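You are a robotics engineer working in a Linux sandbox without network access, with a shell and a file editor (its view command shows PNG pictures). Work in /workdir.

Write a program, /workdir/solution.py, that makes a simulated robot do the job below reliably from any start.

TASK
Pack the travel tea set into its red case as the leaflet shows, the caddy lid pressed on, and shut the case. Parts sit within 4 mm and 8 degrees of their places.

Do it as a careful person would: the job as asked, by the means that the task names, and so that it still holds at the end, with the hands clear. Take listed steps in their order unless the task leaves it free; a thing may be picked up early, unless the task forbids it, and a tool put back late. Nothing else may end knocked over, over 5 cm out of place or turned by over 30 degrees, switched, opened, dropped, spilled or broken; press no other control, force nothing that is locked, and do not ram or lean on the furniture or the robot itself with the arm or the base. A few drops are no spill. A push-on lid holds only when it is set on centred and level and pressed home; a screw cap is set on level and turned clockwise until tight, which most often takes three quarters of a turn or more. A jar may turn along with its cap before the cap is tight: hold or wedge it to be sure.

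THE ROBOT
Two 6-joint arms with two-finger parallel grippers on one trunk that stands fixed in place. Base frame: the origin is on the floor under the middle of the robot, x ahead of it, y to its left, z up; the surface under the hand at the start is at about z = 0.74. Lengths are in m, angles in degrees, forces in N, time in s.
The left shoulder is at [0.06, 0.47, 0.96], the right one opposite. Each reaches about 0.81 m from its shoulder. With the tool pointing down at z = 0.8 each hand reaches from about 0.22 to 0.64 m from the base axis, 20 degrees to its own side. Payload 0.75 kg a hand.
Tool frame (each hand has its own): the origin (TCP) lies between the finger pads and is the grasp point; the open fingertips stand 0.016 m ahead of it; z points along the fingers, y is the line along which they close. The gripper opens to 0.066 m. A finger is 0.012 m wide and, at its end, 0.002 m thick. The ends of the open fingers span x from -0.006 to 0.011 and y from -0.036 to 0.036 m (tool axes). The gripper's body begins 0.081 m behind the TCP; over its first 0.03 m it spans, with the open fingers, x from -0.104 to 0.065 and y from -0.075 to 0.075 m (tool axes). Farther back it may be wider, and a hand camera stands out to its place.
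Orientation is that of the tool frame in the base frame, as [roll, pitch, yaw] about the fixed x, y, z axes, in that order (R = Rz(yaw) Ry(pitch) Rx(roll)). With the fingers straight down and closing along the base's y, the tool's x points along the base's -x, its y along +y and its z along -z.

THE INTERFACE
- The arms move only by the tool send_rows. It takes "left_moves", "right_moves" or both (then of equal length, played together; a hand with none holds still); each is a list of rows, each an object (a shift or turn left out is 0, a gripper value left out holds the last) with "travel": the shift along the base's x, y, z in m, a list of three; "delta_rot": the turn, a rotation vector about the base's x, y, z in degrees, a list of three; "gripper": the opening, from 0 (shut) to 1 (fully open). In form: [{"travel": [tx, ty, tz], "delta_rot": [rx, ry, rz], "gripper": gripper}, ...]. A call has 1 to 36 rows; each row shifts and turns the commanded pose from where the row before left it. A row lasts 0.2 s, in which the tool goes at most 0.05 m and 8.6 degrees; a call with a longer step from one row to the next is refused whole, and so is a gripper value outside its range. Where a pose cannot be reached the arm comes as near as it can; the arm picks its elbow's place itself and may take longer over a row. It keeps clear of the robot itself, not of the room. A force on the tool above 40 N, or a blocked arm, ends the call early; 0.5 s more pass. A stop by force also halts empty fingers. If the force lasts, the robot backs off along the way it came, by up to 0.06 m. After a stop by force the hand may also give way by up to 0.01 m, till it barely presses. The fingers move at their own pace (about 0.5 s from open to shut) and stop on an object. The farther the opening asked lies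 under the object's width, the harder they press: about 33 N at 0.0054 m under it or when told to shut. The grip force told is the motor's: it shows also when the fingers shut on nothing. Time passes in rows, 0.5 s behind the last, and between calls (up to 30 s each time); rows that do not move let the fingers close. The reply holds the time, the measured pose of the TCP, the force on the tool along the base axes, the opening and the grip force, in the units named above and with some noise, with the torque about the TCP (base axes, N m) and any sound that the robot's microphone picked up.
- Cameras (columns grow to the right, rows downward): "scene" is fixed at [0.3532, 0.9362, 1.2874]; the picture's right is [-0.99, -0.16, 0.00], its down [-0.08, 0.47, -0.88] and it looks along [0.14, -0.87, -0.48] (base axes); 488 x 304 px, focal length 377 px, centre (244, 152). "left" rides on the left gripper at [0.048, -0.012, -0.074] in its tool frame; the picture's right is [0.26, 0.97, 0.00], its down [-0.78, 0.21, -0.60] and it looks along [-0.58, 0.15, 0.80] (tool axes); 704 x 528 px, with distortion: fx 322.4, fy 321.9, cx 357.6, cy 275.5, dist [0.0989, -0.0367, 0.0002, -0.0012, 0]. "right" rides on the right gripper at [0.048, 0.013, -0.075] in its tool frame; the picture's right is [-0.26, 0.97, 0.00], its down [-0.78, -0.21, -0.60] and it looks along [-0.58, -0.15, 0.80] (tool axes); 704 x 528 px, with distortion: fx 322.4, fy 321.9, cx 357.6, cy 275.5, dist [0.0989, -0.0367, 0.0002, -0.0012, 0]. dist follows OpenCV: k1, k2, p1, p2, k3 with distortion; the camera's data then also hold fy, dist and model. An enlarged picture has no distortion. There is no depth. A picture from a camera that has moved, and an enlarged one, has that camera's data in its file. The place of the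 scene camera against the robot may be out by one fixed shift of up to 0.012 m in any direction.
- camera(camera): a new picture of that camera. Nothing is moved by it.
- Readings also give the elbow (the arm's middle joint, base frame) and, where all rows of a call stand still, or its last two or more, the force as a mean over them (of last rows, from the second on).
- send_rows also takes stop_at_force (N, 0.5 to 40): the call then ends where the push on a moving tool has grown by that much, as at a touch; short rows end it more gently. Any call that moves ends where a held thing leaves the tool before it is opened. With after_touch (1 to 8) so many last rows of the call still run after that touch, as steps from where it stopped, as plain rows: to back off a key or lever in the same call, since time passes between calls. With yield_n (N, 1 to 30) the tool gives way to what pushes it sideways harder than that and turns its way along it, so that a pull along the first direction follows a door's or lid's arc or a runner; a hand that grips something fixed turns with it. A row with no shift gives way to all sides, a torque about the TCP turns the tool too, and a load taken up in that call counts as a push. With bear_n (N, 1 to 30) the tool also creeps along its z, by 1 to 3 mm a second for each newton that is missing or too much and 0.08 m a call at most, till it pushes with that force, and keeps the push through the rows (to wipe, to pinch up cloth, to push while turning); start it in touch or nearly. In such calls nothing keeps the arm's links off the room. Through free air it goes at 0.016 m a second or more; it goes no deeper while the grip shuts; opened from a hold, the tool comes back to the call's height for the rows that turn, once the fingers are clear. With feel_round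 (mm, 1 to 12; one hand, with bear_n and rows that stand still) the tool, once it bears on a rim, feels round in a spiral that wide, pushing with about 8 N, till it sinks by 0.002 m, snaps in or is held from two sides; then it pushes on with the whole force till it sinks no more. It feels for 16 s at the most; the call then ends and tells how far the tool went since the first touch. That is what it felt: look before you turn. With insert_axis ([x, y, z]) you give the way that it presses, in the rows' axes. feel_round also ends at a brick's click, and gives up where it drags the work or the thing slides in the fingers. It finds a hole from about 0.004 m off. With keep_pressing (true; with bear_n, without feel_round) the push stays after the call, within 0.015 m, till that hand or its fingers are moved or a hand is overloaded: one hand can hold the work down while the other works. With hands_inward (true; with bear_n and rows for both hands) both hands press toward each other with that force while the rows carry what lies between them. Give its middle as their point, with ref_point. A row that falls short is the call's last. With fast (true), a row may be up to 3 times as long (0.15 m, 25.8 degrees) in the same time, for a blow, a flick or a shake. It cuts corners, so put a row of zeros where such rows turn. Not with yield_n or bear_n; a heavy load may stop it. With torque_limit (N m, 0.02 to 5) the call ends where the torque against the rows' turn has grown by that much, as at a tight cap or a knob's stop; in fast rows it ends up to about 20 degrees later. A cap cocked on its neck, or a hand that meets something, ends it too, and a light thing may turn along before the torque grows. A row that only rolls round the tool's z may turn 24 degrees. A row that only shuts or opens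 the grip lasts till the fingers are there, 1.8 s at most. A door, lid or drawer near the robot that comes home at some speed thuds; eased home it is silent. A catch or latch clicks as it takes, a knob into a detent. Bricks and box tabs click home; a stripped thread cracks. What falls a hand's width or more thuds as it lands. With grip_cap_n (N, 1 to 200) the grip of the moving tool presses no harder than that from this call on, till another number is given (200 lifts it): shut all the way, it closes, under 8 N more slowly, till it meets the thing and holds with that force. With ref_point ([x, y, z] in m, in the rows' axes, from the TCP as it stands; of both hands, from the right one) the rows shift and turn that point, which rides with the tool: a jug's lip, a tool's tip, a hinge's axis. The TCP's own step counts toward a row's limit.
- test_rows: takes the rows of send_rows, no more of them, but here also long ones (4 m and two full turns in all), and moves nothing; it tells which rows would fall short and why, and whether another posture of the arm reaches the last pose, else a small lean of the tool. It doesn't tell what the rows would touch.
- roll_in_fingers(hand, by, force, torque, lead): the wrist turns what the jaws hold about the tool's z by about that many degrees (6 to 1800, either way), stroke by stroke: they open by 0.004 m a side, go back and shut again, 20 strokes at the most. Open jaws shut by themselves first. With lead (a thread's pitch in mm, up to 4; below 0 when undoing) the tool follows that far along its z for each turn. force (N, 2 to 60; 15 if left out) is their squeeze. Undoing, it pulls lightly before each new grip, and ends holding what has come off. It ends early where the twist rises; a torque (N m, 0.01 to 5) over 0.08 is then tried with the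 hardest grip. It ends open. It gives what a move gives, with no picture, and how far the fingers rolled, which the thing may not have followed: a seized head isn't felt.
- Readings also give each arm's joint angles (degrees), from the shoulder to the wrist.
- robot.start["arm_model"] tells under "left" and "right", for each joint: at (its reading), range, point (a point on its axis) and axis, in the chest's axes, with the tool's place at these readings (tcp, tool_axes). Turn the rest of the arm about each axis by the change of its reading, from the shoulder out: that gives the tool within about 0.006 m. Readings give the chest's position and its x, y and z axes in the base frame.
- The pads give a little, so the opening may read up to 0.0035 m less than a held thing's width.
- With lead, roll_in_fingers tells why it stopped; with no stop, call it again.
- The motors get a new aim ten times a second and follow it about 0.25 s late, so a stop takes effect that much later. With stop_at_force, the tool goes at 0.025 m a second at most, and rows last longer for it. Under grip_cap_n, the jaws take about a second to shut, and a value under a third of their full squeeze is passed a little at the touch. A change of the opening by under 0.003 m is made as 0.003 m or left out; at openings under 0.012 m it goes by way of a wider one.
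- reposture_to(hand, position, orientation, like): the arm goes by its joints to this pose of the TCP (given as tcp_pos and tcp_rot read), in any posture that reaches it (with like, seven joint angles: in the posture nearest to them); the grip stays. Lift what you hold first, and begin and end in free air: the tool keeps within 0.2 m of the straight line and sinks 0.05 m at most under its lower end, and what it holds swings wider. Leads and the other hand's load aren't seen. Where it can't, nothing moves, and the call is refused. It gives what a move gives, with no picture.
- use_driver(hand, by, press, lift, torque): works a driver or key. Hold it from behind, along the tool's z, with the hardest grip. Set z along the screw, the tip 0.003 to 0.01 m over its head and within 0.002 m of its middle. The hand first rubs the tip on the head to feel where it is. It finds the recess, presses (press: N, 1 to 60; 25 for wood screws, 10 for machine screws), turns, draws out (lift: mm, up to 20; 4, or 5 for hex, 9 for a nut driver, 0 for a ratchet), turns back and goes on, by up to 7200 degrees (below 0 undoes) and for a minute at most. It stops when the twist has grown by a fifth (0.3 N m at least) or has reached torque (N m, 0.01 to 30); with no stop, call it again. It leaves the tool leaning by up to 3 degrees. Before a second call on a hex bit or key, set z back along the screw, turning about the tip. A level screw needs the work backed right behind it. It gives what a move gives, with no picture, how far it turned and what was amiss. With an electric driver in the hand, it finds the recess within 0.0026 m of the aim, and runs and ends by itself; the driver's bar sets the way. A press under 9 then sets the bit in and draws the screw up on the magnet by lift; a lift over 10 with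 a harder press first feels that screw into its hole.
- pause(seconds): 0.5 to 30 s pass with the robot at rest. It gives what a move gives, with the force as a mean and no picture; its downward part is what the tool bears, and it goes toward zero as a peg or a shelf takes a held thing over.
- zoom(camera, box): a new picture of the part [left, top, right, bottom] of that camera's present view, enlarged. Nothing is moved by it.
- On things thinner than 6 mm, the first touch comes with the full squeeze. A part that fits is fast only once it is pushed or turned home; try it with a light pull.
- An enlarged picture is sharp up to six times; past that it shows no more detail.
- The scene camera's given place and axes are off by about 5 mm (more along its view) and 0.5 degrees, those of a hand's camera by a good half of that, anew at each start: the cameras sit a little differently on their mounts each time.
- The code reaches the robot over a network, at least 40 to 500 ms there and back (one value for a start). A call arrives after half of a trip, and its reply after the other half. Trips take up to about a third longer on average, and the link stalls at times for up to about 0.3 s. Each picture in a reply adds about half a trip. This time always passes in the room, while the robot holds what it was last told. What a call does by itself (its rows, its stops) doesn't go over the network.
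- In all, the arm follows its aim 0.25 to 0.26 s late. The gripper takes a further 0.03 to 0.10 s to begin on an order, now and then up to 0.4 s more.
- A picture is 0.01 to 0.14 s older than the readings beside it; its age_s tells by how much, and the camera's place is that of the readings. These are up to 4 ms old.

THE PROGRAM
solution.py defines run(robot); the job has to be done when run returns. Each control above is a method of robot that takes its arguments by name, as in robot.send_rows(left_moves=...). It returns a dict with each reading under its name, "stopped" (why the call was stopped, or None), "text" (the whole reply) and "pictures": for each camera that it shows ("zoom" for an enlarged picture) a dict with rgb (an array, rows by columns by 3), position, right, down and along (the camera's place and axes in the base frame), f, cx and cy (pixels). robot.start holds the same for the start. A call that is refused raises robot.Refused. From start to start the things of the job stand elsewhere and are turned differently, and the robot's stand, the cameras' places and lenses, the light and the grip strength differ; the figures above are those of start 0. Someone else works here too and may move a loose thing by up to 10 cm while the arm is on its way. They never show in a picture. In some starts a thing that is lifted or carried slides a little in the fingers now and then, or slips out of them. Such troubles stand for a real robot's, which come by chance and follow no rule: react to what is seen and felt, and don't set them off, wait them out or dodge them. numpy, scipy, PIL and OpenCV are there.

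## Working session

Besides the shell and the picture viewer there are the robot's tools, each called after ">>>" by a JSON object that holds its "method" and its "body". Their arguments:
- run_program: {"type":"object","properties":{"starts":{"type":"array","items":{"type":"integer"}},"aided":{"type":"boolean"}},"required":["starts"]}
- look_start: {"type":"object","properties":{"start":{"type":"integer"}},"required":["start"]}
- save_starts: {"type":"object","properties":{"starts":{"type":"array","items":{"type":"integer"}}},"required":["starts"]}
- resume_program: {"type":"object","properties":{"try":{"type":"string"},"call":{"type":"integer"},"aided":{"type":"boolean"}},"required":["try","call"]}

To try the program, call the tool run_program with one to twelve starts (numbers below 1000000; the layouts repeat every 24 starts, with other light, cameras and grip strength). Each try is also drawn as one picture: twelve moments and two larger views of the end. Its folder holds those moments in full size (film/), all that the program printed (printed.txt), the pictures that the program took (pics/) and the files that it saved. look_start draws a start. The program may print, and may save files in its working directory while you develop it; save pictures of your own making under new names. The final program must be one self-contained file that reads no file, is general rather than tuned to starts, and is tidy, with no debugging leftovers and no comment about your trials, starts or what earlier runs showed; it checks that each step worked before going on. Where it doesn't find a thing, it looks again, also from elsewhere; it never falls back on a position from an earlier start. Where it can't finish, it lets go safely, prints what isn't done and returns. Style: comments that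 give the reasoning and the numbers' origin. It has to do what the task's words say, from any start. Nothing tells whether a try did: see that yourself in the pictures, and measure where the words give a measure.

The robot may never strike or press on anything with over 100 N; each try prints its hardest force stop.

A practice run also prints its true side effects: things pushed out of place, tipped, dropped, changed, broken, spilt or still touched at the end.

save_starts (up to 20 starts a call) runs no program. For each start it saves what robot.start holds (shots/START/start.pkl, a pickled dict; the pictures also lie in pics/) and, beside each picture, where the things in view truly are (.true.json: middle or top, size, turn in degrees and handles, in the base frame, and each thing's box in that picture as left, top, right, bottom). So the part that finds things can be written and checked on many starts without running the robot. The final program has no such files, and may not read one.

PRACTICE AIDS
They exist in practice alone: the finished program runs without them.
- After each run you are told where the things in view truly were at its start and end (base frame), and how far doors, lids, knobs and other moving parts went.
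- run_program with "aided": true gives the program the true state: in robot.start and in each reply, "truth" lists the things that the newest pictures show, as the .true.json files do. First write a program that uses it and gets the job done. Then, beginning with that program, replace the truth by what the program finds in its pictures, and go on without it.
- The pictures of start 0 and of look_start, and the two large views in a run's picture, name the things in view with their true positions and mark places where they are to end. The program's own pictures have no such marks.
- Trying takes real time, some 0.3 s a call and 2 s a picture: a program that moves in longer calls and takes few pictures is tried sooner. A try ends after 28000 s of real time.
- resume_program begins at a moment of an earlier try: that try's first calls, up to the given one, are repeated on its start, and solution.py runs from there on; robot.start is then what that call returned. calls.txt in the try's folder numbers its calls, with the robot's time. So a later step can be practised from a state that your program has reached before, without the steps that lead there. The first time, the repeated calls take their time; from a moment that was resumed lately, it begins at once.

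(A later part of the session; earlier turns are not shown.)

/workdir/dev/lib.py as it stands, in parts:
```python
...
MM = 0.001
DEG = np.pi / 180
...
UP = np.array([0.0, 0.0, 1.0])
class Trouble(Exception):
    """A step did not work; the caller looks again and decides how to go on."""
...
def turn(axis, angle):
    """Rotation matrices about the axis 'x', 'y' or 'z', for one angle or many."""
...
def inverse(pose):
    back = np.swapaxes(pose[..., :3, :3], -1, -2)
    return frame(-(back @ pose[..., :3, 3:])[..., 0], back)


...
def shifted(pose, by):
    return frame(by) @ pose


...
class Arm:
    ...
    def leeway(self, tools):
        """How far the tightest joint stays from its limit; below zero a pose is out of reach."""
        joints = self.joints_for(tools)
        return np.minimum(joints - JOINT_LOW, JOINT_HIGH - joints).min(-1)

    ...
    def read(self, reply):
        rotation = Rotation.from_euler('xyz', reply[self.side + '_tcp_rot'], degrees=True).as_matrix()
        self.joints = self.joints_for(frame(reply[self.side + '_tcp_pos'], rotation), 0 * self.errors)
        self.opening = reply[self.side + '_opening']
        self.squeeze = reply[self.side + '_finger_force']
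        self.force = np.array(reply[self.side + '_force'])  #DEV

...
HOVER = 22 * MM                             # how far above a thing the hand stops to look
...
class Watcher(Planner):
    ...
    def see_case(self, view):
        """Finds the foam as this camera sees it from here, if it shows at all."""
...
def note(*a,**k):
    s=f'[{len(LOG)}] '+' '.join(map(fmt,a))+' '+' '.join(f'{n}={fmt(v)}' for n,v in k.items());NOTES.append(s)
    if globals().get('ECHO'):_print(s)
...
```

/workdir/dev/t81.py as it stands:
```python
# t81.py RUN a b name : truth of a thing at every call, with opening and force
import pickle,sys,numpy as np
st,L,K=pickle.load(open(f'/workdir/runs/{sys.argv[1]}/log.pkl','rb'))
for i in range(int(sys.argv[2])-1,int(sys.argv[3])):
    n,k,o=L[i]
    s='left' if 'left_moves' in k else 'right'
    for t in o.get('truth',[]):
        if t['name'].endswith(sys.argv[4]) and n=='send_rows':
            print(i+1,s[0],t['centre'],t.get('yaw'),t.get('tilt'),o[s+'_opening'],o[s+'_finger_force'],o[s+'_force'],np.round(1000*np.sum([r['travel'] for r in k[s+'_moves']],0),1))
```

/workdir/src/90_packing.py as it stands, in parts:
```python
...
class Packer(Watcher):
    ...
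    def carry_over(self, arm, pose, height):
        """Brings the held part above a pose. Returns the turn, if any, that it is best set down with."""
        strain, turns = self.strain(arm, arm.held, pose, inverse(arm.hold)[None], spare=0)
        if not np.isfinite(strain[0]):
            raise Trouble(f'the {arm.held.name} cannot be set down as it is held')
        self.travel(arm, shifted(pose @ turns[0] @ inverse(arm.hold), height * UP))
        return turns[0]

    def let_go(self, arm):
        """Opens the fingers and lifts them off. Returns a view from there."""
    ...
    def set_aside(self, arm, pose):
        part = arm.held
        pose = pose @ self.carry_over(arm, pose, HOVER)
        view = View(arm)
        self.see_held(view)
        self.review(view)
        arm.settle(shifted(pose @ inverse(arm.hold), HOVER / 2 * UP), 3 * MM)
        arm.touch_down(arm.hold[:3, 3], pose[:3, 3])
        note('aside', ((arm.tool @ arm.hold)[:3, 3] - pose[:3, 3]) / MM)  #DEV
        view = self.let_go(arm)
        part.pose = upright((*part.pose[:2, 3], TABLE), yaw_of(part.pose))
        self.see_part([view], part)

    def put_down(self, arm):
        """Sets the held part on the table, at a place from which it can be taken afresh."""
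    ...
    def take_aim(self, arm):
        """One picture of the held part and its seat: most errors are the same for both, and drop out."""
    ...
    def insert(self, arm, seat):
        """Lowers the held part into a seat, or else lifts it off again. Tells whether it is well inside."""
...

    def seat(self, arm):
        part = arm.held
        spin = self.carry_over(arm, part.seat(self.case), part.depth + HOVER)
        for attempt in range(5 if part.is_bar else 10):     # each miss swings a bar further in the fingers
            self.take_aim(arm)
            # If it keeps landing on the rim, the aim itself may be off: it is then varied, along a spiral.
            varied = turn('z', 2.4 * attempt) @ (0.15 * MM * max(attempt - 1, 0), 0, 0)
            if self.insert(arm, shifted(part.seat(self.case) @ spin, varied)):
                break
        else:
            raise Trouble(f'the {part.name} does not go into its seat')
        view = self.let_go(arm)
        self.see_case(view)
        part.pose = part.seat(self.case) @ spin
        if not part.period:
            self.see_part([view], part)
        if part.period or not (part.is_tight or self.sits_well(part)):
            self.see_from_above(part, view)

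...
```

```bash
cd /workdir && python3 - <<'E'
import sys;sys.path.insert(0,'dev')
from sub import *
s=open('src/90_packing.py').read()
a=s.index("    def seat(self, arm):");b=s.index("        view = self.let_go(arm)\n        self.see_case(view)")
s=s[:a]+'''    def work_in(self, arm, spin):
        """Aims and inserts until the held part is in its seat. Tells whether it got there."""
        part = arm.held
        for attempt in range(5 if part.is_bar else 10):     # each miss swings a bar further in the fingers
            self.take_aim(arm)
            # If it keeps landing on the rim, the aim itself may be off: it is then varied, along a spiral.
            varied = turn('z', 2.4 * attempt) @ (0.15 * MM * max(attempt - 1, 0), 0, 0)
            seat = shifted(part.seat(self.case) @ spin, varied)
            tools = shifted(seat @ inverse(arm.hold), np.outer((0, part.depth + 8 * MM), UP))
            note('  leeway', arm.leeway(tools).min() / DEG)  #DEV
            if arm.leeway(tools).min() < -8 * DEG:          # it has swung so far that the hand can't follow
                break
            if self.insert(arm, seat):
                return True
        return False

    def seat(self, arm):
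        part = arm.held
        spin = self.carry_over(arm, part.seat(self.case), part.depth + HOVER)
        if not self.work_in(arm, spin):
            self.put_down(arm)
            raise Trouble(f'the {part.name} does not go into its seat')
'''+s[b:]
open('src/90_packing.py','w').write(s)
E
python3 dev/build.py; bash dev/n.sh 033_start48 140 345 . 130 | grep -v "see \(cup\|jug\|caddy\|basket\|stopper\)" | head -70; python3 dev/t81.py 033_start48 185 240 "tongs" | awk '{k=$3$4$5$7; if(k!=p)print; p=k}' | cut -c1-110 | tail -34
```

```text
2604 lines
[145] low 7 0.1,-0.5,5.6 0.4,-0.7,5.3 0.2,0.4,3.0 -0.0,0.8,2.0 -0.0,0.8,1.9 0.2,0.4,1.8 0.4,0.2,0.4 
[150] low 6 0.4,-5.3,0.4 1.0,-5.2,-1.0 -0.1,-3.3,-4.6 -0.9,-2.6,-5.7 -2.8,-1.0,-5.7 -3.3,0.2,-5.4 
[154] low 5 -3.6,1.3,2.0 -3.7,1.5,1.9 0.5,3.3,3.2 2.0,4.1,3.1 3.0,3.4,2.1 
[159] see case 175/178 [-3.1,-1.,-0.,0.,0.,-0.1] 
[163] see tongs 224/476 [-4.1,3.3,-0.,0.,0.,0.6] 
[163] see tongs 389/484 [-2.8,5.2,8.,4.,1.1,0.9] 
[163] above tongs 2.67 0.92 -89.49 [-90.] 
[163] plan tongs left cost=0.57 direct=0.57 grip=[0.,10.,0.] via=None
[165] see tongs 95/156 [-0.6,5.7,0.,0.,-0.,0.9] 
[171] low 6 -0.3,-0.4,17.6 1.4,-2.6,17.9 1.9,-4.1,15.3 1.6,-3.7,8.5 0.7,-2.5,2.8 -0.4,-1.2,-1.1 
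[173] see tongs 80/156 [-0.7,6.5,0.,0.,-0.,0.8] 
[173] see tongs 137/156 [-3.4,4.5,7.2,1.1,0.2,0.9] 
[174] opening 14.90 width 16.00 
[176] see held 124/139 [-0.4,-0.3,0.7,-0.2,-0.5,0.2] 
[178] see held 131/142 [-0.,0.2,0.1,-0.8,-0.1,0.2] 
[178] see case 90/98 [0.7,-0.1,0.6,0.,-0.1,-0.] 
[182] low 4 1.5,-0.3,5.0 2.0,-1.2,4.5 1.6,-0.9,2.2 0.8,-0.5,0.2 
[189] low 8 -0.1,0.2,3.7 -0.1,-0.3,3.5 -0.2,-0.2,3.3 0.4,-0.5,3.0 0.7,-1.0,2.5 0.4,-0.6,1.3 -0.2,-0.0,-0.3 
[193] low 5 -0.2,-5.5,-0.3 -0.7,-3.1,-2.7 -0.7,-2.8,-3.3 -0.7,-2.0,-3.3 -1.1,0.4,-3.2 
[197] low 5 -1.0,1.6,4.8 -1.0,1.6,4.8 -1.0,1.6,4.7 -0.4,0.9,4.8 0.6,-0.4,4.6 
[199] see held 136/139 [0.1,-0.4,-0.5,1.2,0.3,-0.3] 
[199] see case 80/87 [0.3,0.5,-0.6,0.,0.,0.] 
[206] low 6 -0.6,0.0,4.0 -0.4,-0.2,4.0 0.5,-1.6,4.2 0.6,-2.2,4.1 0.6,-2.2,2.7 0.2,-1.3,0.2 
[211] low 6 0.2,-1.3,5.7 -0.5,0.5,2.9 -0.5,0.6,2.7 0.5,0.5,2.5 0.8,0.7,1.3 0.7,0.6,0.4 
[216] low 6 0.7,-4.9,0.4 -0.3,-3.7,-1.8 -0.2,-3.8,-2.0 -0.4,-3.7,-2.1 -0.8,-2.1,-2.1 -0.6,-0.3,-2.2 
[220] low 5 -0.7,0.9,6.0 -0.7,0.9,5.9 -0.7,0.8,5.8 -0.4,0.5,5.9 0.0,0.1,6.0 
[222] see held 136/141 [0.1,-0.2,-0.2,0.6,0.1,-0.2] 
[222] see case 66/75 [0.6,0.2,0.2,0.,-0.1,-0.] 
[228] low 6 0.0,0.9,5.0 0.8,-0.3,5.0 1.4,-0.9,5.1 2.3,-2.1,5.0 1.5,-1.4,1.8 0.3,-0.0,-0.9 
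[232] low 5 0.3,-0.0,4.6 0.3,-0.0,4.4 0.8,-0.6,4.2 0.9,-1.0,2.5 -0.4,0.7,-0.5 
[236] low 5 -0.4,-4.8,-0.5 -1.2,-4.0,-2.0 -1.2,-4.0,-2.2 -1.3,-2.0,-2.1 -1.4,0.1,-2.2 
[239] low 4 -1.3,1.3,6.0 -1.3,1.4,5.9 -1.1,1.2,5.9 -0.4,0.6,6.2 
[241] see held 138/141 [-0.,0.1,0.1,-0.3,-0.1,0.1] 
[241] see case 76/84 [-0.7,-0.1,-0.4,0.1,0.,0.1] 
[247] low 6 -0.9,-0.8,3.8 -0.7,-0.9,3.9 0.1,-1.7,3.8 1.6,-2.3,3.9 2.0,-2.5,2.2 0.3,-0.4,-2.0 
[250] low 4 0.3,-0.4,3.5 0.4,-0.6,2.6 0.5,-0.6,2.4 0.1,0.4,0.4 
[255] low 6 0.0,-5.1,0.4 -0.7,-3.7,-1.8 -0.8,-3.6,-1.9 -1.0,-2.9,-2.1 -0.9,-1.9,-2.1 -1.6,0.6,-1.9 
[259] low 5 -1.6,1.8,6.4 -1.6,1.9,6.4 -1.6,1.9,6.4 -0.6,1.2,6.3 1.6,-0.3,6.0 
[261] see held 136/142 [0.,-0.,-0.,0.2,-0.,-0.1] 
[261] see case 75/84 [-0.9,0.6,0.2,0.1,0.,-0.2] 
[267] low 6 0.3,0.2,4.3 0.2,-0.4,4.2 1.0,-1.8,4.0 1.2,-1.7,2.7 0.7,-1.4,1.0 -0.4,-0.1,-1.9 
[272] low 6 -0.4,-0.1,3.6 -0.6,0.5,2.5 -0.6,0.4,2.4 -0.5,0.2,2.3 -0.3,-0.0,1.9 0.2,-0.6,0.4 
[278] low 7 0.1,-6.1,0.4 -0.3,-4.3,-1.6 -0.3,-4.3,-1.8 -0.3,-4.3,-2.0 -0.7,-2.0,-1.8 -0.9,-1.0,-1.9 -1.2,0.4,-1.8 
[282] low 5 -1.3,1.6,6.3 -1.4,1.7,6.3 -1.4,1.8,6.3 -0.6,1.2,6.2 0.8,0.1,5.8 
[283] PRINT Trouble: the tongs does not go into its seat 
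[287] see case 195/195 [-0.4,0.3,0.3,-0.,-0.,0.] 
[290] see held 129/144 [-0.,0.2,0.6,-0.2,1.,0.1] 
[297] low 7 2.3,0.4,8.3 3.1,-0.1,8.6 2.7,0.0,6.8 3.3,-0.3,5.6 2.5,-0.5,2.8 1.3,-0.1,0.5 0.8,0.2,-1.3 
[299] low 3 0.8,0.2,3.7 0.8,0.2,3.6 1.7,-0.3,3.5 
[299] aside [1.69,-0.33,0.48] 
[304] see tongs 150/166 [-1.1,-0.7,1.3,0.,-0.1,0.4] 
[304] ===== pack tongs' t 454.40 
[304] plan tongs left cost=0.59 direct=0.59 grip=[0.,10.,0.] via=None
[306] see tongs 150/166 [0.6,-0.5,0.1,0.,-0.1,0.] 
[312] low 6 0.6,2.8,17.1 2.3,2.7,17.0 3.5,-0.4,14.2 3.2,-0.5,7.6 1.6,-0.2,2.4 1.2,-0.2,0.0 
[314] see tongs 156/166 [-0.,0.1,-0.3,0.,-0.2,-0.] 
[315] opening 14.90 width 16.00 
[317] see held 139/142 [-0.1,-0.3,0.4,-1.7,-0.3,-0.1] 
[320] see held 130/140 [0.1,0.1,0.2,0.2,-0.,0.1] 
[320] see case 99/104 [-0.5,-0.8,-0.2,0.,0.,0.] 
[326] low 6 0.7,1.5,4.2 0.9,1.3,4.3 2.0,0.3,3.8 2.5,-0.8,4.0 1.3,-1.5,1.2 0.4,-0.8,-0.5 
[332] low 7 0.4,-0.8,5.0 0.4,-0.6,4.1 -0.3,-0.2,2.7 -0.0,-0.4,2.6 0.0,-0.4,1.5 0.0,-0.4,1.2 -0.2,-0.0,-0.6 
[337] low 6 -0.2,-5.5,-0.6 -0.4,-4.6,-1.9 -0.8,-0.7,-5.0 -0.8,-0.7,-5.0 -0.8,-0.8,-5.0 -1.0,-0.1,-5.2 
[343] low 7 -1.0,1.0,1.8 -1.0,1.1,1.8 -1.1,1.1,1.8 -1.0,1.2,1.7 -0.9,1.2,1.7 0.1,-0.2,1.4 0.5,-0.6,0.9 
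193 l [0.401, -0.012, 0.779] -90.0 5 0.0149 29.2 [12.6, -15.9, -1.4] [0.4 1.9 1. ]
197 l [0.402, -0.014, 0.779] -91.0 5 0.0149 29.5 [-11.0, 13.0, 11.9] [ 0.2 -0.6 -3. ]
198 l [0.404, -0.017, 0.793] -90.0 4 0.0149 28.7 [2.6, -1.2, -1.4] [-1.  -7.5 27.7]
200 l [0.4, -0.018, 0.788] -91.0 4 0.0149 29.0 [9.6, -11.9, -1.4] [-1.5 -0.5 -1.7]
201 l [0.402, -0.018, 0.79] -91.0 4 0.0149 29.1 [2.7, -3.4, -2.0] [2.1 0.2 2.7]
203 l [0.403, -0.02, 0.79] -91.0 4 0.0149 29.2 [-1.9, 1.3, 1.1] [ 0.2  0.1 -3. ]
204 l [0.402, -0.02, 0.79] -91.0 5 0.0149 29.2 [2.7, -3.8, 2.1] [-0.3  1.  -3. ]
205 l [0.402, -0.02, 0.789] -91.0 5 0.0149 28.4 [1.8, -2.1, 3.9] [-0.3  1.  -3. ]
206 l [0.402, -0.019, 0.787] -91.0 5 0.0149 29.4 [3.4, -3.6, 2.8] [-0.4  1.  -2.4]
207 l [0.401, -0.018, 0.784] -91.0 5 0.0149 28.9 [3.7, -4.8, 1.8] [-0.1  0.8 -1.5]
209 l [0.402, -0.017, 0.784] -91.0 5 0.0149 28.8 [-0.3, 0.5, 3.6] [ 0.3 -0.3 -1.5]
210 l [0.403, -0.017, 0.783] -91.0 5 0.0149 29.2 [-1.3, 1.8, 4.4] [-0.3 -0.3 -1.5]
211 l [0.403, -0.017, 0.781] -91.0 5 0.0149 28.8 [-1.3, 1.3, 4.1] [-0.5 -0.4 -1.4]
212 l [0.402, -0.016, 0.779] -91.0 5 0.0149 28.9 [4.5, -4.8, 2.6] [-0.4  2.  -0.2]
215 l [0.401, -0.015, 0.779] -91.0 5 0.0149 28.6 [11.2, -13.9, -0.5] [0.2 2.  1. ]
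216 l [0.401, -0.013, 0.779] -91.0 5 0.0149 29.4 [11.5, -14.8, -0.9] [0.5 2.  1. ]
219 l [0.402, -0.013, 0.779] -91.0 5 0.0149 29.1 [3.7, -4.8, 9.4] [ 0.4 -0.5 -3. ]
220 l [0.402, -0.014, 0.779] -91.0 5 0.0149 29.2 [2.1, -3.1, 11.6] [ 0.2 -0.3 -3. ]
221 l [0.402, -0.018, 0.794] -90.0 4 0.0149 28.8 [0.0, -0.6, -0.8] [ -0.5 -10.6  31.4]
223 l [0.403, -0.018, 0.791] -90.0 4 0.0149 28.8 [0.3, -1.1, -0.6] [ 1.1 -0.9 -3.1]
224 l [0.404, -0.019, 0.791] -90.0 5 0.0149 29.4 [1.6, -1.9, 0.2] [-0.  -0.6 -3. ]
225 l [0.404, -0.02, 0.791] -90.0 5 0.0149 29.1 [0.9, -0.8, 2.1] [-0.5  0.2 -3. ]
226 l [0.405, -0.021, 0.792] -90.0 5 0.0149 29.2 [0.9, 0.1, 2.9] [-0.8  0.5 -3. ]
227 l [0.404, -0.02, 0.789] -90.0 5 0.0149 29.4 [2.7, -3.8, 2.6] [-1.  1. -3.]
228 l [0.403, -0.019, 0.786] -90.0 5 0.0149 29.0 [3.8, -3.7, 2.6] [-0.9  0.8 -1.8]
230 l [0.404, -0.019, 0.786] -90.0 5 0.0149 29.0 [1.6, -1.6, 4.5] [-0.2  0.  -1.5]
231 l [0.404, -0.02, 0.784] -90.0 5 0.0149 28.6 [1.1, -2.1, 4.4] [-0.5  0.4 -1.5]
232 l [0.402, -0.018, 0.781] -90.0 5 0.0149 28.9 [3.7, -4.7, 2.7] [-0.6  0.6 -1.5]
233 l [0.402, -0.017, 0.779] -91.0 5 0.0149 29.2 [6.2, -7.6, 2.9] [0.2 2.  0.3]
235 l [0.401, -0.015, 0.78] -91.0 5 0.0149 28.9 [11.7, -14.6, 0.9] [0.7 2.  1. ]
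236 l [0.401, -0.013, 0.779] -91.0 5 0.0149 29.5 [11.8, -14.2, -1.6] [0.8 1.9 1. ]
238 l [0.402, -0.013, 0.779] -91.0 5 0.0149 29.2 [-10.4, 11.5, 6.0] [ 0.8 -0.8 -3. ]
239 l [0.402, -0.014, 0.779] -91.0 5 0.0149 29.3 [-10.6, 12.7, 9.3] [ 0.7 -0.7 -3. ]
240 l [0.403, -0.02, 0.792] -91.0 4 0.0149 29.3 [-7.0, 7.9, -2.0] [-0.3 -9.6 25.9]
```

```bash
cd /workdir; ls; ls src dev | head -150; wc -l src/*.py; cat src/90_packing.py
```

```text
dev
pics
runs
shots
solution.py
src
start0
dev:
DB8.pkl
E8.pkl
P.pkl
S8.pkl
S8b.pkl
V.pkl
build.py
cam.py
devhead.py
fin.py
fit0.py
j.py
kin0.py
l0.png
l14.png
l15.png
l16.png
l17.png
l5.png
lag.py
lay0.png
lay1.png
layouts.py
leaf.png
lib.py
m.png
m1.png
m2.png
mont.py
mv.py
mv2.py
n.sh
o1.txt
o2.txt
parts.png
plot.py
pp.sh
replay.py
sc0.png
sc1.png
show.py
snap.py
sp.py
spout.pkl
sub.py
t1.py
t10.py
t11.py
t12.py
t13.py
t14.py
t15.py
t16.py
t17.py
t18.py
t19.py
t2.py
t20.py
t21.py
t22.py
t23.py
t24.py
t25.py
t26.py
t27.py
t28.py
t29.py
t3.py
t30.py
t31.py
t32.py
t33.py
t34.py
t35.py
t36.py
t37.py
t4.py
t40.py
t41.py
t42.py
t43.py
t44.py
t45.py
t46.py
t47.py
t48.py
t49.py
t5.py
t50.py
t51.py
t52.py
t53.py
t54.py
t55.py
t56.py
t57.py
t58.py
t59.py
t6.py
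t60.py
t61.py
t62.py
t63.py
t64.py
t65.py
t66.py
t67.py
t68.py
t69.py
t7.py
t70.py
t71.py
t72.py
t73.py
t74.py
t8.py
t80.py
t81.py
t82.py
t83.py
t84.py
t85.py
t86.py
t87.py
t88.py
t89.py
t9.py
t90.py
t91.py
t92.py
t93.py
t94.py
t95.py
t95.sh
t96.py
t97.py
tq.py
tr.py
tro.sh
x1.py
x10.py
x11.py
x12.py
x13.py
x14.py
x2.py
x3.py
x4.py
x5.py
   191 src/10_geometry.py
   219 src/20_things.py
   275 src/30_arm.py
   264 src/40_vision.py
   155 src/50_finding.py
   417 src/60_scene.py
   360 src/70_planning.py
   195 src/80_watching.py
   459 src/90_packing.py
  2535 total


# ---------------------------------------------------------------- packing

FIRM = 34                                   # N: push fits and catches take up to 25, the joints' friction some more


class Packer(Watcher):
    """Does the job, looking before and after each step."""

    unsure = False                          # whether there has been trouble since things were last seen
    under_way = False                       # whether a slide of the case has been begun and not ended

    # -- taking and leaving

    def reach_down(self, arm, tool):
        """Lowers the open fingers round what they are to grip."""
        left = arm.creep(PAD, carry(tool, PAD[None])[0], 7 * MM, 20 * MM)
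        arm.relax()
        if left > 3 * MM:
            raise Trouble('something is in the way of the fingers')

    def take(self, arm, part, grip):
        arm.width = width_in(part, grip)
        self.travel(arm, backed_off(part, part.pose @ grip), opening_for(arm.width))
        view = View(arm)
        self.see_part([view], part)
        self.review(view, but=part)
        arm.settle(clear_of(part, part.pose @ grip), 3 * MM)
        self.reach_down(arm, part.pose @ grip)
        self.see_part([View(arm)], part)
        arm.set_fingers(arm.width - 10 * MM)            # far enough under its width for the full squeeze
        note('opening', arm.opening / MM, 'width', part.width / MM)  #DEV
        arm.held, arm.hold = part, inverse(arm.tool) @ part.pose
        arm.hold[1, 3] -= carry(arm.hold @ grip, PAD[None])[0, 1]       # the fingers centre it
        arm.hold = inverse(settled(part, inverse(arm.hold)[None])[0])
        arm.settle(shifted(arm.tool, (HOVER + part.depth * bool(self.supports(part, part.pose))) * UP), 6 * MM)
        self.see_held(View(arm))

    def carry_over(self, arm, pose, height):
        """Brings the held part above a pose. Returns the turn, if any, that it is best set down with."""
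        strain, turns = self.strain(arm, arm.held, pose, inverse(arm.hold)[None], spare=0)
        if not np.isfinite(strain[0]):
            raise Trouble(f'the {arm.held.name} cannot be set down as it is held')
        self.travel(arm, shifted(pose @ turns[0] @ inverse(arm.hold), height * UP))
        return turns[0]

    def let_go(self, arm):
        """Opens the fingers and lifts them off. Returns a view from there."""
        part = arm.held
        arm.relax()
        part.pose, arm.held = arm.tool @ arm.hold, None
        arm.set_fingers(opening_for(arm.width))
        gripping = arm.tool
        arm.settle(clear_of(part, gripping), 5 * MM)
        arm.glide(backed_off(part, gripping))
        return View(arm)

    def set_aside(self, arm, pose):
        part = arm.held
        pose = pose @ self.carry_over(arm, pose, HOVER)
        view = View(arm)
        self.see_held(view)
        self.review(view)
        arm.settle(shifted(pose @ inverse(arm.hold), HOVER / 2 * UP), 3 * MM)
        arm.touch_down(arm.hold[:3, 3], pose[:3, 3])
        note('aside', ((arm.tool @ arm.hold)[:3, 3] - pose[:3, 3]) / MM)  #DEV
        view = self.let_go(arm)
        part.pose = upright((*part.pose[:2, 3], TABLE), yaw_of(part.pose))
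        self.see_part([view], part)

    def put_down(self, arm):
        """Sets the held part on the table, at a place from which it can be taken afresh."""
        seating = self.seating(arm.held)
        for onward in (seating, np.zeros(seating.shape)):       # in a grip that will seat it, or else in any
            pose = self.stopover(arm.held, arm, inverse(arm.hold)[None], np.zeros(1), onward)[2]
            if pose is not None:
                return self.set_aside(arm, pose)
        raise Trouble(f'there is no place to put the {arm.held.name} down')

    def stand_up(self, arm):
        """Sets the toppled part in the fingers on its foot, and looks which way round it then stands."""
        arm.hold = arm.hold @ arm.held.rest
        part = arm.held = self.exchange(arm.held, arm.held.standing)
        part.seen_at(arm.tool @ arm.hold)
        self.put_down(arm)
        self.lose(part)
        self.find_lost()

    # -- seating

    def take_aim(self, arm):
        """One picture of the held part and its seat: most errors are the same for both, and drop out."""
        view, part = View(arm), arm.held
        if not self.see_held(view):
            raise Trouble(f'the {part.name} cannot be made out in the fingers')
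        self.see_case(view)
        if part.below is not None:
            fit = self.fit_home([view], part.below, 2 * MM)
            if fit.hits > 25 and fit.share > 0.5:
                # It is off its own seat by no more than its play. The rest is an error in the case's place.
                off = (fit.pose - part.below.seat(self.case))[:3, 3]
                self.put_case(shifted(self.case, off * (1 - part.below.play / max(norm(off), part.below.play))))
                part.below.pose = fit.pose

    def insert(self, arm, seat):
        """Lowers the held part into a seat, or else lifts it off again. Tells whether it is well inside."""
        part = arm.held
        # A bar's length is hard to judge. So the end by the camera goes in first, a little short,
        # and slides up to the slot's end; the slot's sides then guide the rest.
        ahead = np.array([part.is_bar * np.sign(arm.hold[0, 0]), 0, 0])
        first = arm.hold @ frame(part.radius * ahead)
        entry = seat @ frame((part.radius - 3.5 * MM) * ahead, turn('y', 4 * DEG * ahead[0]))
        inside, onward = entry[:3, 3] + (part.depth - 3 * MM) * UP, seat[:3, :3] @ ahead
        # Only a little way up: should the stopper have caught after all, the caddy stays in its hole.
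        above = shifted(entry @ inverse(first), (part.depth + 8 * MM) * UP)
        arm.settle(above, 3 * MM)
        arm.creep(first[:3, 3], inside + 5.5 * MM * UP, 3 * MM, 20 * MM)
        if arm.creep(first[:3, 3], inside, 1.5 * MM, 7 * MM) < 1.5 * MM:
            if part.is_bar:
                arm.creep(first[:3, 3], inside + 5.5 * MM * onward, 2 * MM, 7 * MM, onward)
            gripped = carry(inverse(arm.hold), PAD[None]) * np.abs(ahead)
            left = arm.creep(carry(arm.hold, gripped)[0], carry(seat, gripped + MM * ahead)[0],
                             3 * MM, (3 if part.is_tight else 9) * MM)
            if part.is_tight or left < 0.6 * part.depth:    # what is tight goes no deeper by itself
                return True
        arm.glide(above)
        return False

    def work_in(self, arm, spin):
        """Aims and inserts until the held part is in its seat. Tells whether it got there."""
        part = arm.held
        for attempt in range(5 if part.is_bar else 10):     # each miss swings a bar further in the fingers
            self.take_aim(arm)
            # If it keeps landing on the rim, the aim itself may be off: it is then varied, along a spiral.
            varied = turn('z', 2.4 * attempt) @ (0.15 * MM * max(attempt - 1, 0), 0, 0)
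            seat = shifted(part.seat(self.case) @ spin, varied)
            tools = shifted(seat @ inverse(arm.hold), np.outer((0, part.depth + 8 * MM), UP))
            note('  leeway', arm.leeway(tools).min() / DEG)  #DEV
            if arm.leeway(tools).min() < -8 * DEG:          # it has swung so far that the hand can't follow
                break
            if self.insert(arm, seat):
                return True
        return False

    def seat(self, arm):
        part = arm.held
        spin = self.carry_over(arm, part.seat(self.case), part.depth + HOVER)
        if not self.work_in(arm, spin):
            self.put_down(arm)
            raise Trouble(f'the {part.name} does not go into its seat')
        view = self.let_go(arm)
        self.see_case(view)
        part.pose = part.seat(self.case) @ spin
        if not part.period:
            self.see_part([view], part)
        if part.period or not (part.is_tight or self.sits_well(part)):
            self.see_from_above(part, view)

    def misfit(self, part):
        """How far a part is off its seat, as a share of the 4 mm allowed, or of 6 of the 8 degrees."""
        off = inverse(part.seat(self.case)) @ part.pose
        aside = carry(off, part.height / 2 * UP[None])[0, :2]
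        proud = np.max(part.corners(off)[:, 2]) - np.max(part.corners(np.eye(4))[:, 2])
        twist = wrap(yaw_of(off), part.period) if part.period else 0
        return max(norm([*aside, proud]) / (4 * MM), norm([tilt_of(off), twist, part.roll]) / (6 * DEG))

    def sits_well(self, part):
        return part.is_home or (not part.snaps and self.misfit(part) < 1)

    def press(self, places, without):
        """Presses on one of the places with shut fingers, harder and harder until something snaps in.

        Returns how far above the place the fingertips were in the end.
        """
        arm, tool, tip = self.plan_push(places, without)
        place = carry(tool, tip[None])[0]
        self.travel(arm, shifted(tool, HOVER * UP), 0)
        arm.settle(shifted(tool, HOVER / 2 * UP), 3 * MM)
        arm.touch_down(tip, place)
        touching, height = arm.joints, (arm.place_of(tip) - place)[2]
        for push in np.arange(6, FIRM + 1, 4):
            if self.heard_catch():
                break
            try:
                arm.bear_down(touching, push)
            except Trouble:
                if push < 30:
                    raise
                break                       # with the friction that it reads, the robot's own limit is reached
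            height = (arm.place_of(tip) - place)[2]
            note('  push', push, arm.force, (arm.place_of(tip) - place) / MM)  #DEV
        arm.relax()
        arm.glide(shifted(tool, HOVER * UP))
        arm.set_fingers(0.03)               # so that the camera sees between them
        return height

    def heard_catch(self):
        return any(sound in arm.heard for arm in self.arms for sound in ('snap', 'click'))

    def listen_afresh(self):
        for arm in self.arms:
            arm.heard = ''

    def press_home(self, part):
        top = carry(part.pose, part.height * UP[None])
        proud = top[0, 2] + self.press(top, [part]) - part.seat(self.case)[2, 3] - part.height
        part.is_home = self.heard_catch()
        view = View(self.busy)
        self.see_case(view)
        self.see_part([view], part)
        if not part.snaps:                  # on the caddy's rim, the stopper would be felt 7 mm proud
            part.is_home = abs(proud) < 3 * MM and self.misfit(part) < 1.6
        note('pressed', proud / MM, self.misfit(part))  #DEV

    def bring(self, part, arm, grip, stopover):
        note('plan', part.name, arm.side, **self.noted)  #DEV
        self.take(arm, part, grip)
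        self.listen_afresh()
        if stopover is not None:
            self.set_aside(arm, stopover)
        elif isinstance(part, Toppled):
            self.stand_up(arm)
        else:
            self.seat(arm)

    def move(self, part, keep_off=None):
        """Brings a part to its seat or a step nearer to it; with keep_off, out of the way of these solids."""
        for _ in range(4):
            try:
                plan = self.plan(part, keep_off)
            except Trouble:
                if keep_off or self.can_pack(part):
                    self.bring(*self.plan_clearing(part, keep_off))
                else:
                    self.place_case()
            else:
                return self.bring(part, *plan)
        raise Trouble(f'the {part.name} stays hemmed in')

    def uncover(self, part):
        """Sets aside what sits on a part that has to be packed anew."""
        for other in self.parts[::-1]:
            if part in self.supports(other, other.pose):
                other.packed = False
                self.move(other, case_solids(self.case))

    def pack(self, part):
        presses = 0
        for _ in range(6):
            if self.sits_well(part) and (presses or part.is_home or not part.is_tight):
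                part.pose = upright((*part.pose[:2, 3], part.seat(self.case)[2, 3]), yaw_of(part.pose))
                part.packed = True
                return
            if part.is_tight and self.misfit(part) < 2.8 and presses < 3:
                self.press_home(part)
                presses += 1
            else:
                self.uncover(part)
                self.move(part)
                presses = 0
        raise Trouble(f'the {part.name} does not come to sit in its place')

    def sort_cups(self):
        """The cups are alike, so each is to go to the hole on its own side."""
        cups = [part for part in self.loose_parts() if part.kind == 'cup']
        for cup, pose in zip(cups, sorted((cup.pose for cup in cups), key=lambda pose: (inverse(self.case) @ pose)[0, 3])):
            cup.pose = pose

    def inspect(self):
        """Looks at what shows of the packed parts, the top of each stack and the spouts, for any that is out of place."""
        packed = [part for part in self.parts if part.packed]
        if not packed:
            return
        tops = {part.stack: part for part in packed}.values()
        points = np.concatenate([carry(part.pose, part.outline[::12, 0]) for part in tops])
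        views = self.anchored(self.scan(self.nearest_first(points.mean(0))[0], points, 3, (0.18, 0.3)))
        if not views:
            raise Trouble('the packed case cannot be seen')
        for part in packed:
            if part in tops:
                self.see_part(views, part)
            if part.spout is not None:
                seen = [self.hide(view, part.spout, part.pose, [part]).trace(part.spout, part.pose)[2] for view in views]
                if np.sum(seen) > len(part.spout) / 2:
                    part.pose = turned_to_spout(views, part, part.pose)
            if part in tops or part.spout is not None:
                part.packed = self.sits_well(part)
            note('inspected', part.name, self.misfit(part), part.packed)  #DEV

    def pack_all(self):
        """Packs the parts in their order. The case is looked over after any trouble, and at the end."""
        for _ in range(2 * len(self.parts)):
            unpacked = [part.standing for part in self.parts if not part.packed]
            if not unpacked:
                return
            troubles = self.insist(self.pack, unpacked[0])
            if troubles or len(unpacked) == 1:
                self.insist(self.inspect)
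        raise Trouble('the parts do not stay in their places')

    # -- the case

    def stroke(self, path):
        """Pinches the foam and slides the case some way along a path. Returns the rest of the path."""
        arm, grip, width, steps = self.plan_stroke(path)
        self.travel(arm, shifted(self.case @ grip, 0.04 * UP), opening_for(width))
        view = View(arm)
        self.see_case(view)
        self.review(view)
        arm.settle(shifted(self.case @ grip, 0.02 * UP), 3 * MM)
        self.reach_down(arm, self.case @ grip)
        arm.set_fingers(width - 10 * MM)
        note('pinch', arm.opening / MM, width / MM)  #DEV
        hold, trim = inverse(arm.tool) @ self.case, arm.trim
        try:
            for case in path[:steps]:
                arm.follow(shifted(case @ inverse(hold), MM * UP), pace=0.3)
                # The trim makes up for the case's drag, but must not build up against the table.
                arm.trim = trim + 0.8 * (arm.trim - trim)
                note('  slid', as_six(inverse(case) @ arm.tool @ hold) / ([MM] * 3 + [DEG] * 3), arm.force, arm.opening / MM)  #DEV
        finally:
            arm.trim, case = trim, arm.tool @ hold
            self.put_case(upright((*case[:2, 3], FOAM_TOP), yaw_of(case)))
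        arm.relax()
        arm.set_fingers(opening_for(width))
        arm.settle(shifted(arm.tool, 0.04 * UP), 6 * MM)
        self.find_case_again()
        return path[steps:]

    def place_case(self):
        """Slides the case to where the hands can work in it, unless they can as it stands."""
        for _ in range(3):
            if not self.under_way and self.is_workable():
                return
            self.under_way = False
            goal, swing, parts = self.plan_case()
            path = self.slide_to(goal, swing)
            # What the tray and the open lid sweep over, with 2 cm to spare.
            swept = [Solid.between(case, (-0.18, -0.135, -0.03), (0.18, 0.23, 0.03)) for case in path[::-3]]
            for part in parts:
                self.move(part, swept + case_solids(goal))
            self.under_way = True
            while len(path):
                path = self.stroke(path)
            self.under_way = False

    def lower_lid(self):
        """Leads the lid down by its handle, held so lightly that the bar turns in the fingers."""
        cost, arm, rows = self.plan_lid()
        if not np.isfinite(cost):
            raise Trouble('neither hand can reach the handle')
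        note('lid', arm.side, cost, rows[::4].ravel() / DEG)  #DEV
        tools = np.concatenate([self.handle_grips(row[0], row[None, 1:]) for row in rows])
        back = frame((0, 0, -0.03))
        self.travel(arm, tools[0] @ back, 24 * MM)
        arm.settle(tools[0], 2 * MM)
        arm.send([arm.aim] * 6, 0, grip_cap_n=8)
        for tool, angle in zip(tools[1:], rows[1:, 0]):
            if not 3 * MM < arm.opening < 15 * MM:          # the bar is 10 mm thick, and the pads give
                raise Trouble('the handle is not in the fingers')
            arm.follow(tool, pace=0.3 if angle > 10 * DEG else 0.1, free=False)
            self.lid_angle = angle
            note('  lid', angle / DEG, (arm.place_of(PAD) - carry(tool, PAD[None])[0]) / MM, arm.force, arm.opening / MM)  #DEV
        arm.relax()
        arm.set_fingers(20 * MM, grip_cap_n=200)
        arm.glide(arm.tool @ back)

    def shut(self):
        if self.lid_angle > 4 * DEG:
            self.listen_afresh()
            self.lower_lid()
        near_front = grid(span(60, 30) * MM, (-85 * MM,), (HINGE[2] + LID_DEPTH,))
        height = self.press(carry(self.case, near_front), ['lid'])
        note('shut', self.heard_catch(), height / MM)  #DEV
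        if not self.heard_catch() and height > 3 * MM:
            raise Trouble('the lid does not go down')

    # -- going on after trouble

    def withdraw(self, arm):
        """Frees the hand from whatever it was at: straight up, or back along the fingers if there is more room."""
        arm.relax()
        if arm.held:
            with contextlib.suppress(Trouble):
                self.feel_held(arm)
        if not arm.held and arm.squeeze > 3:
            arm.set_fingers(opening_for(arm.opening), grip_cap_n=200)
        steps = grid((0,), (0,), np.arange(0.01, 0.051, 0.01))
        ways = [shifted(arm.tool, steps), arm.tool @ frame(-steps)][:1 if arm.held else 2]
        ways = [way[np.minimum.accumulate(arm.leeway(way)) > -3 * DEG] for way in ways]
        solids = self.solids([arm.held, 'lost'])
        rooms = [min(arm.clearance(way, solids, arm.opening).min(), 2 * MM) if len(way) else -1 for way in ways]
        if max(rooms) > -1:
            arm.follow(ways[np.argmax(rooms)])

    def regroup(self):
        """After trouble nothing is taken for granted: the hand is freed, and the things are seen afresh."""
        self.withdraw(self.busy)
        if self.lid_angle < LID_OPEN:
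            self.see_lid()
        else:
            self.find_case_again()
        self.find_lost()
        for arm in self.arms:
            if arm.held:
                self.put_down(arm)
        for _ in range(6):
            toppled = [part for part in self.parts if isinstance(part, Toppled)]
            if not toppled:
                return
            self.move(toppled[0])
        raise Trouble(f'the {toppled[0].name} does not come to stand')

    def insist(self, step, *things):
        """Tries a step until it works. Returns how often there was trouble."""
        for attempt in range(7):
            try:
                if self.unsure:
                    self.regroup()
                self.unsure = False
                mark(' '.join([step.__name__] + [thing.name for thing in things]) + "'" * attempt)  #DEV
                step(*things)
                return attempt
            except Trouble as trouble:
                print('Trouble:', trouble)
                self.unsure = True
        raise Trouble('no way on was found')

    def do_job(self):
        self.calibrate()
        self.survey()
        with contextlib.suppress(Trouble):  # it is tried again when a part can't be packed otherwise
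            self.insist(self.place_case)
        self.sort_cups()
        self.pack_all()
        self.insist(self.shut)

    def clear_hands(self):
        for arm in sorted(self.arms, key=lambda arm: arm is not self.busy):
            try:
                if arm.held:
                    self.put_down(arm)
                self.park(arm)
            except Trouble as trouble:
                print(f'The {arm.side} hand stays where it is:', trouble)


def run(robot):
    packer = Packer(robot)
    try:
        packer.do_job()
        print('The tea set is packed and the case is shut.')
    except Trouble as trouble:
        unpacked = [part.name for part in packer.parts if not part.packed]
        print(f'Not done, as {trouble}. The case is not shut. Not packed:', ', '.join(unpacked) or 'nothing')
        with contextlib.suppress(Trouble):
            packer.withdraw(packer.busy)
    packer.clear_hands()
```

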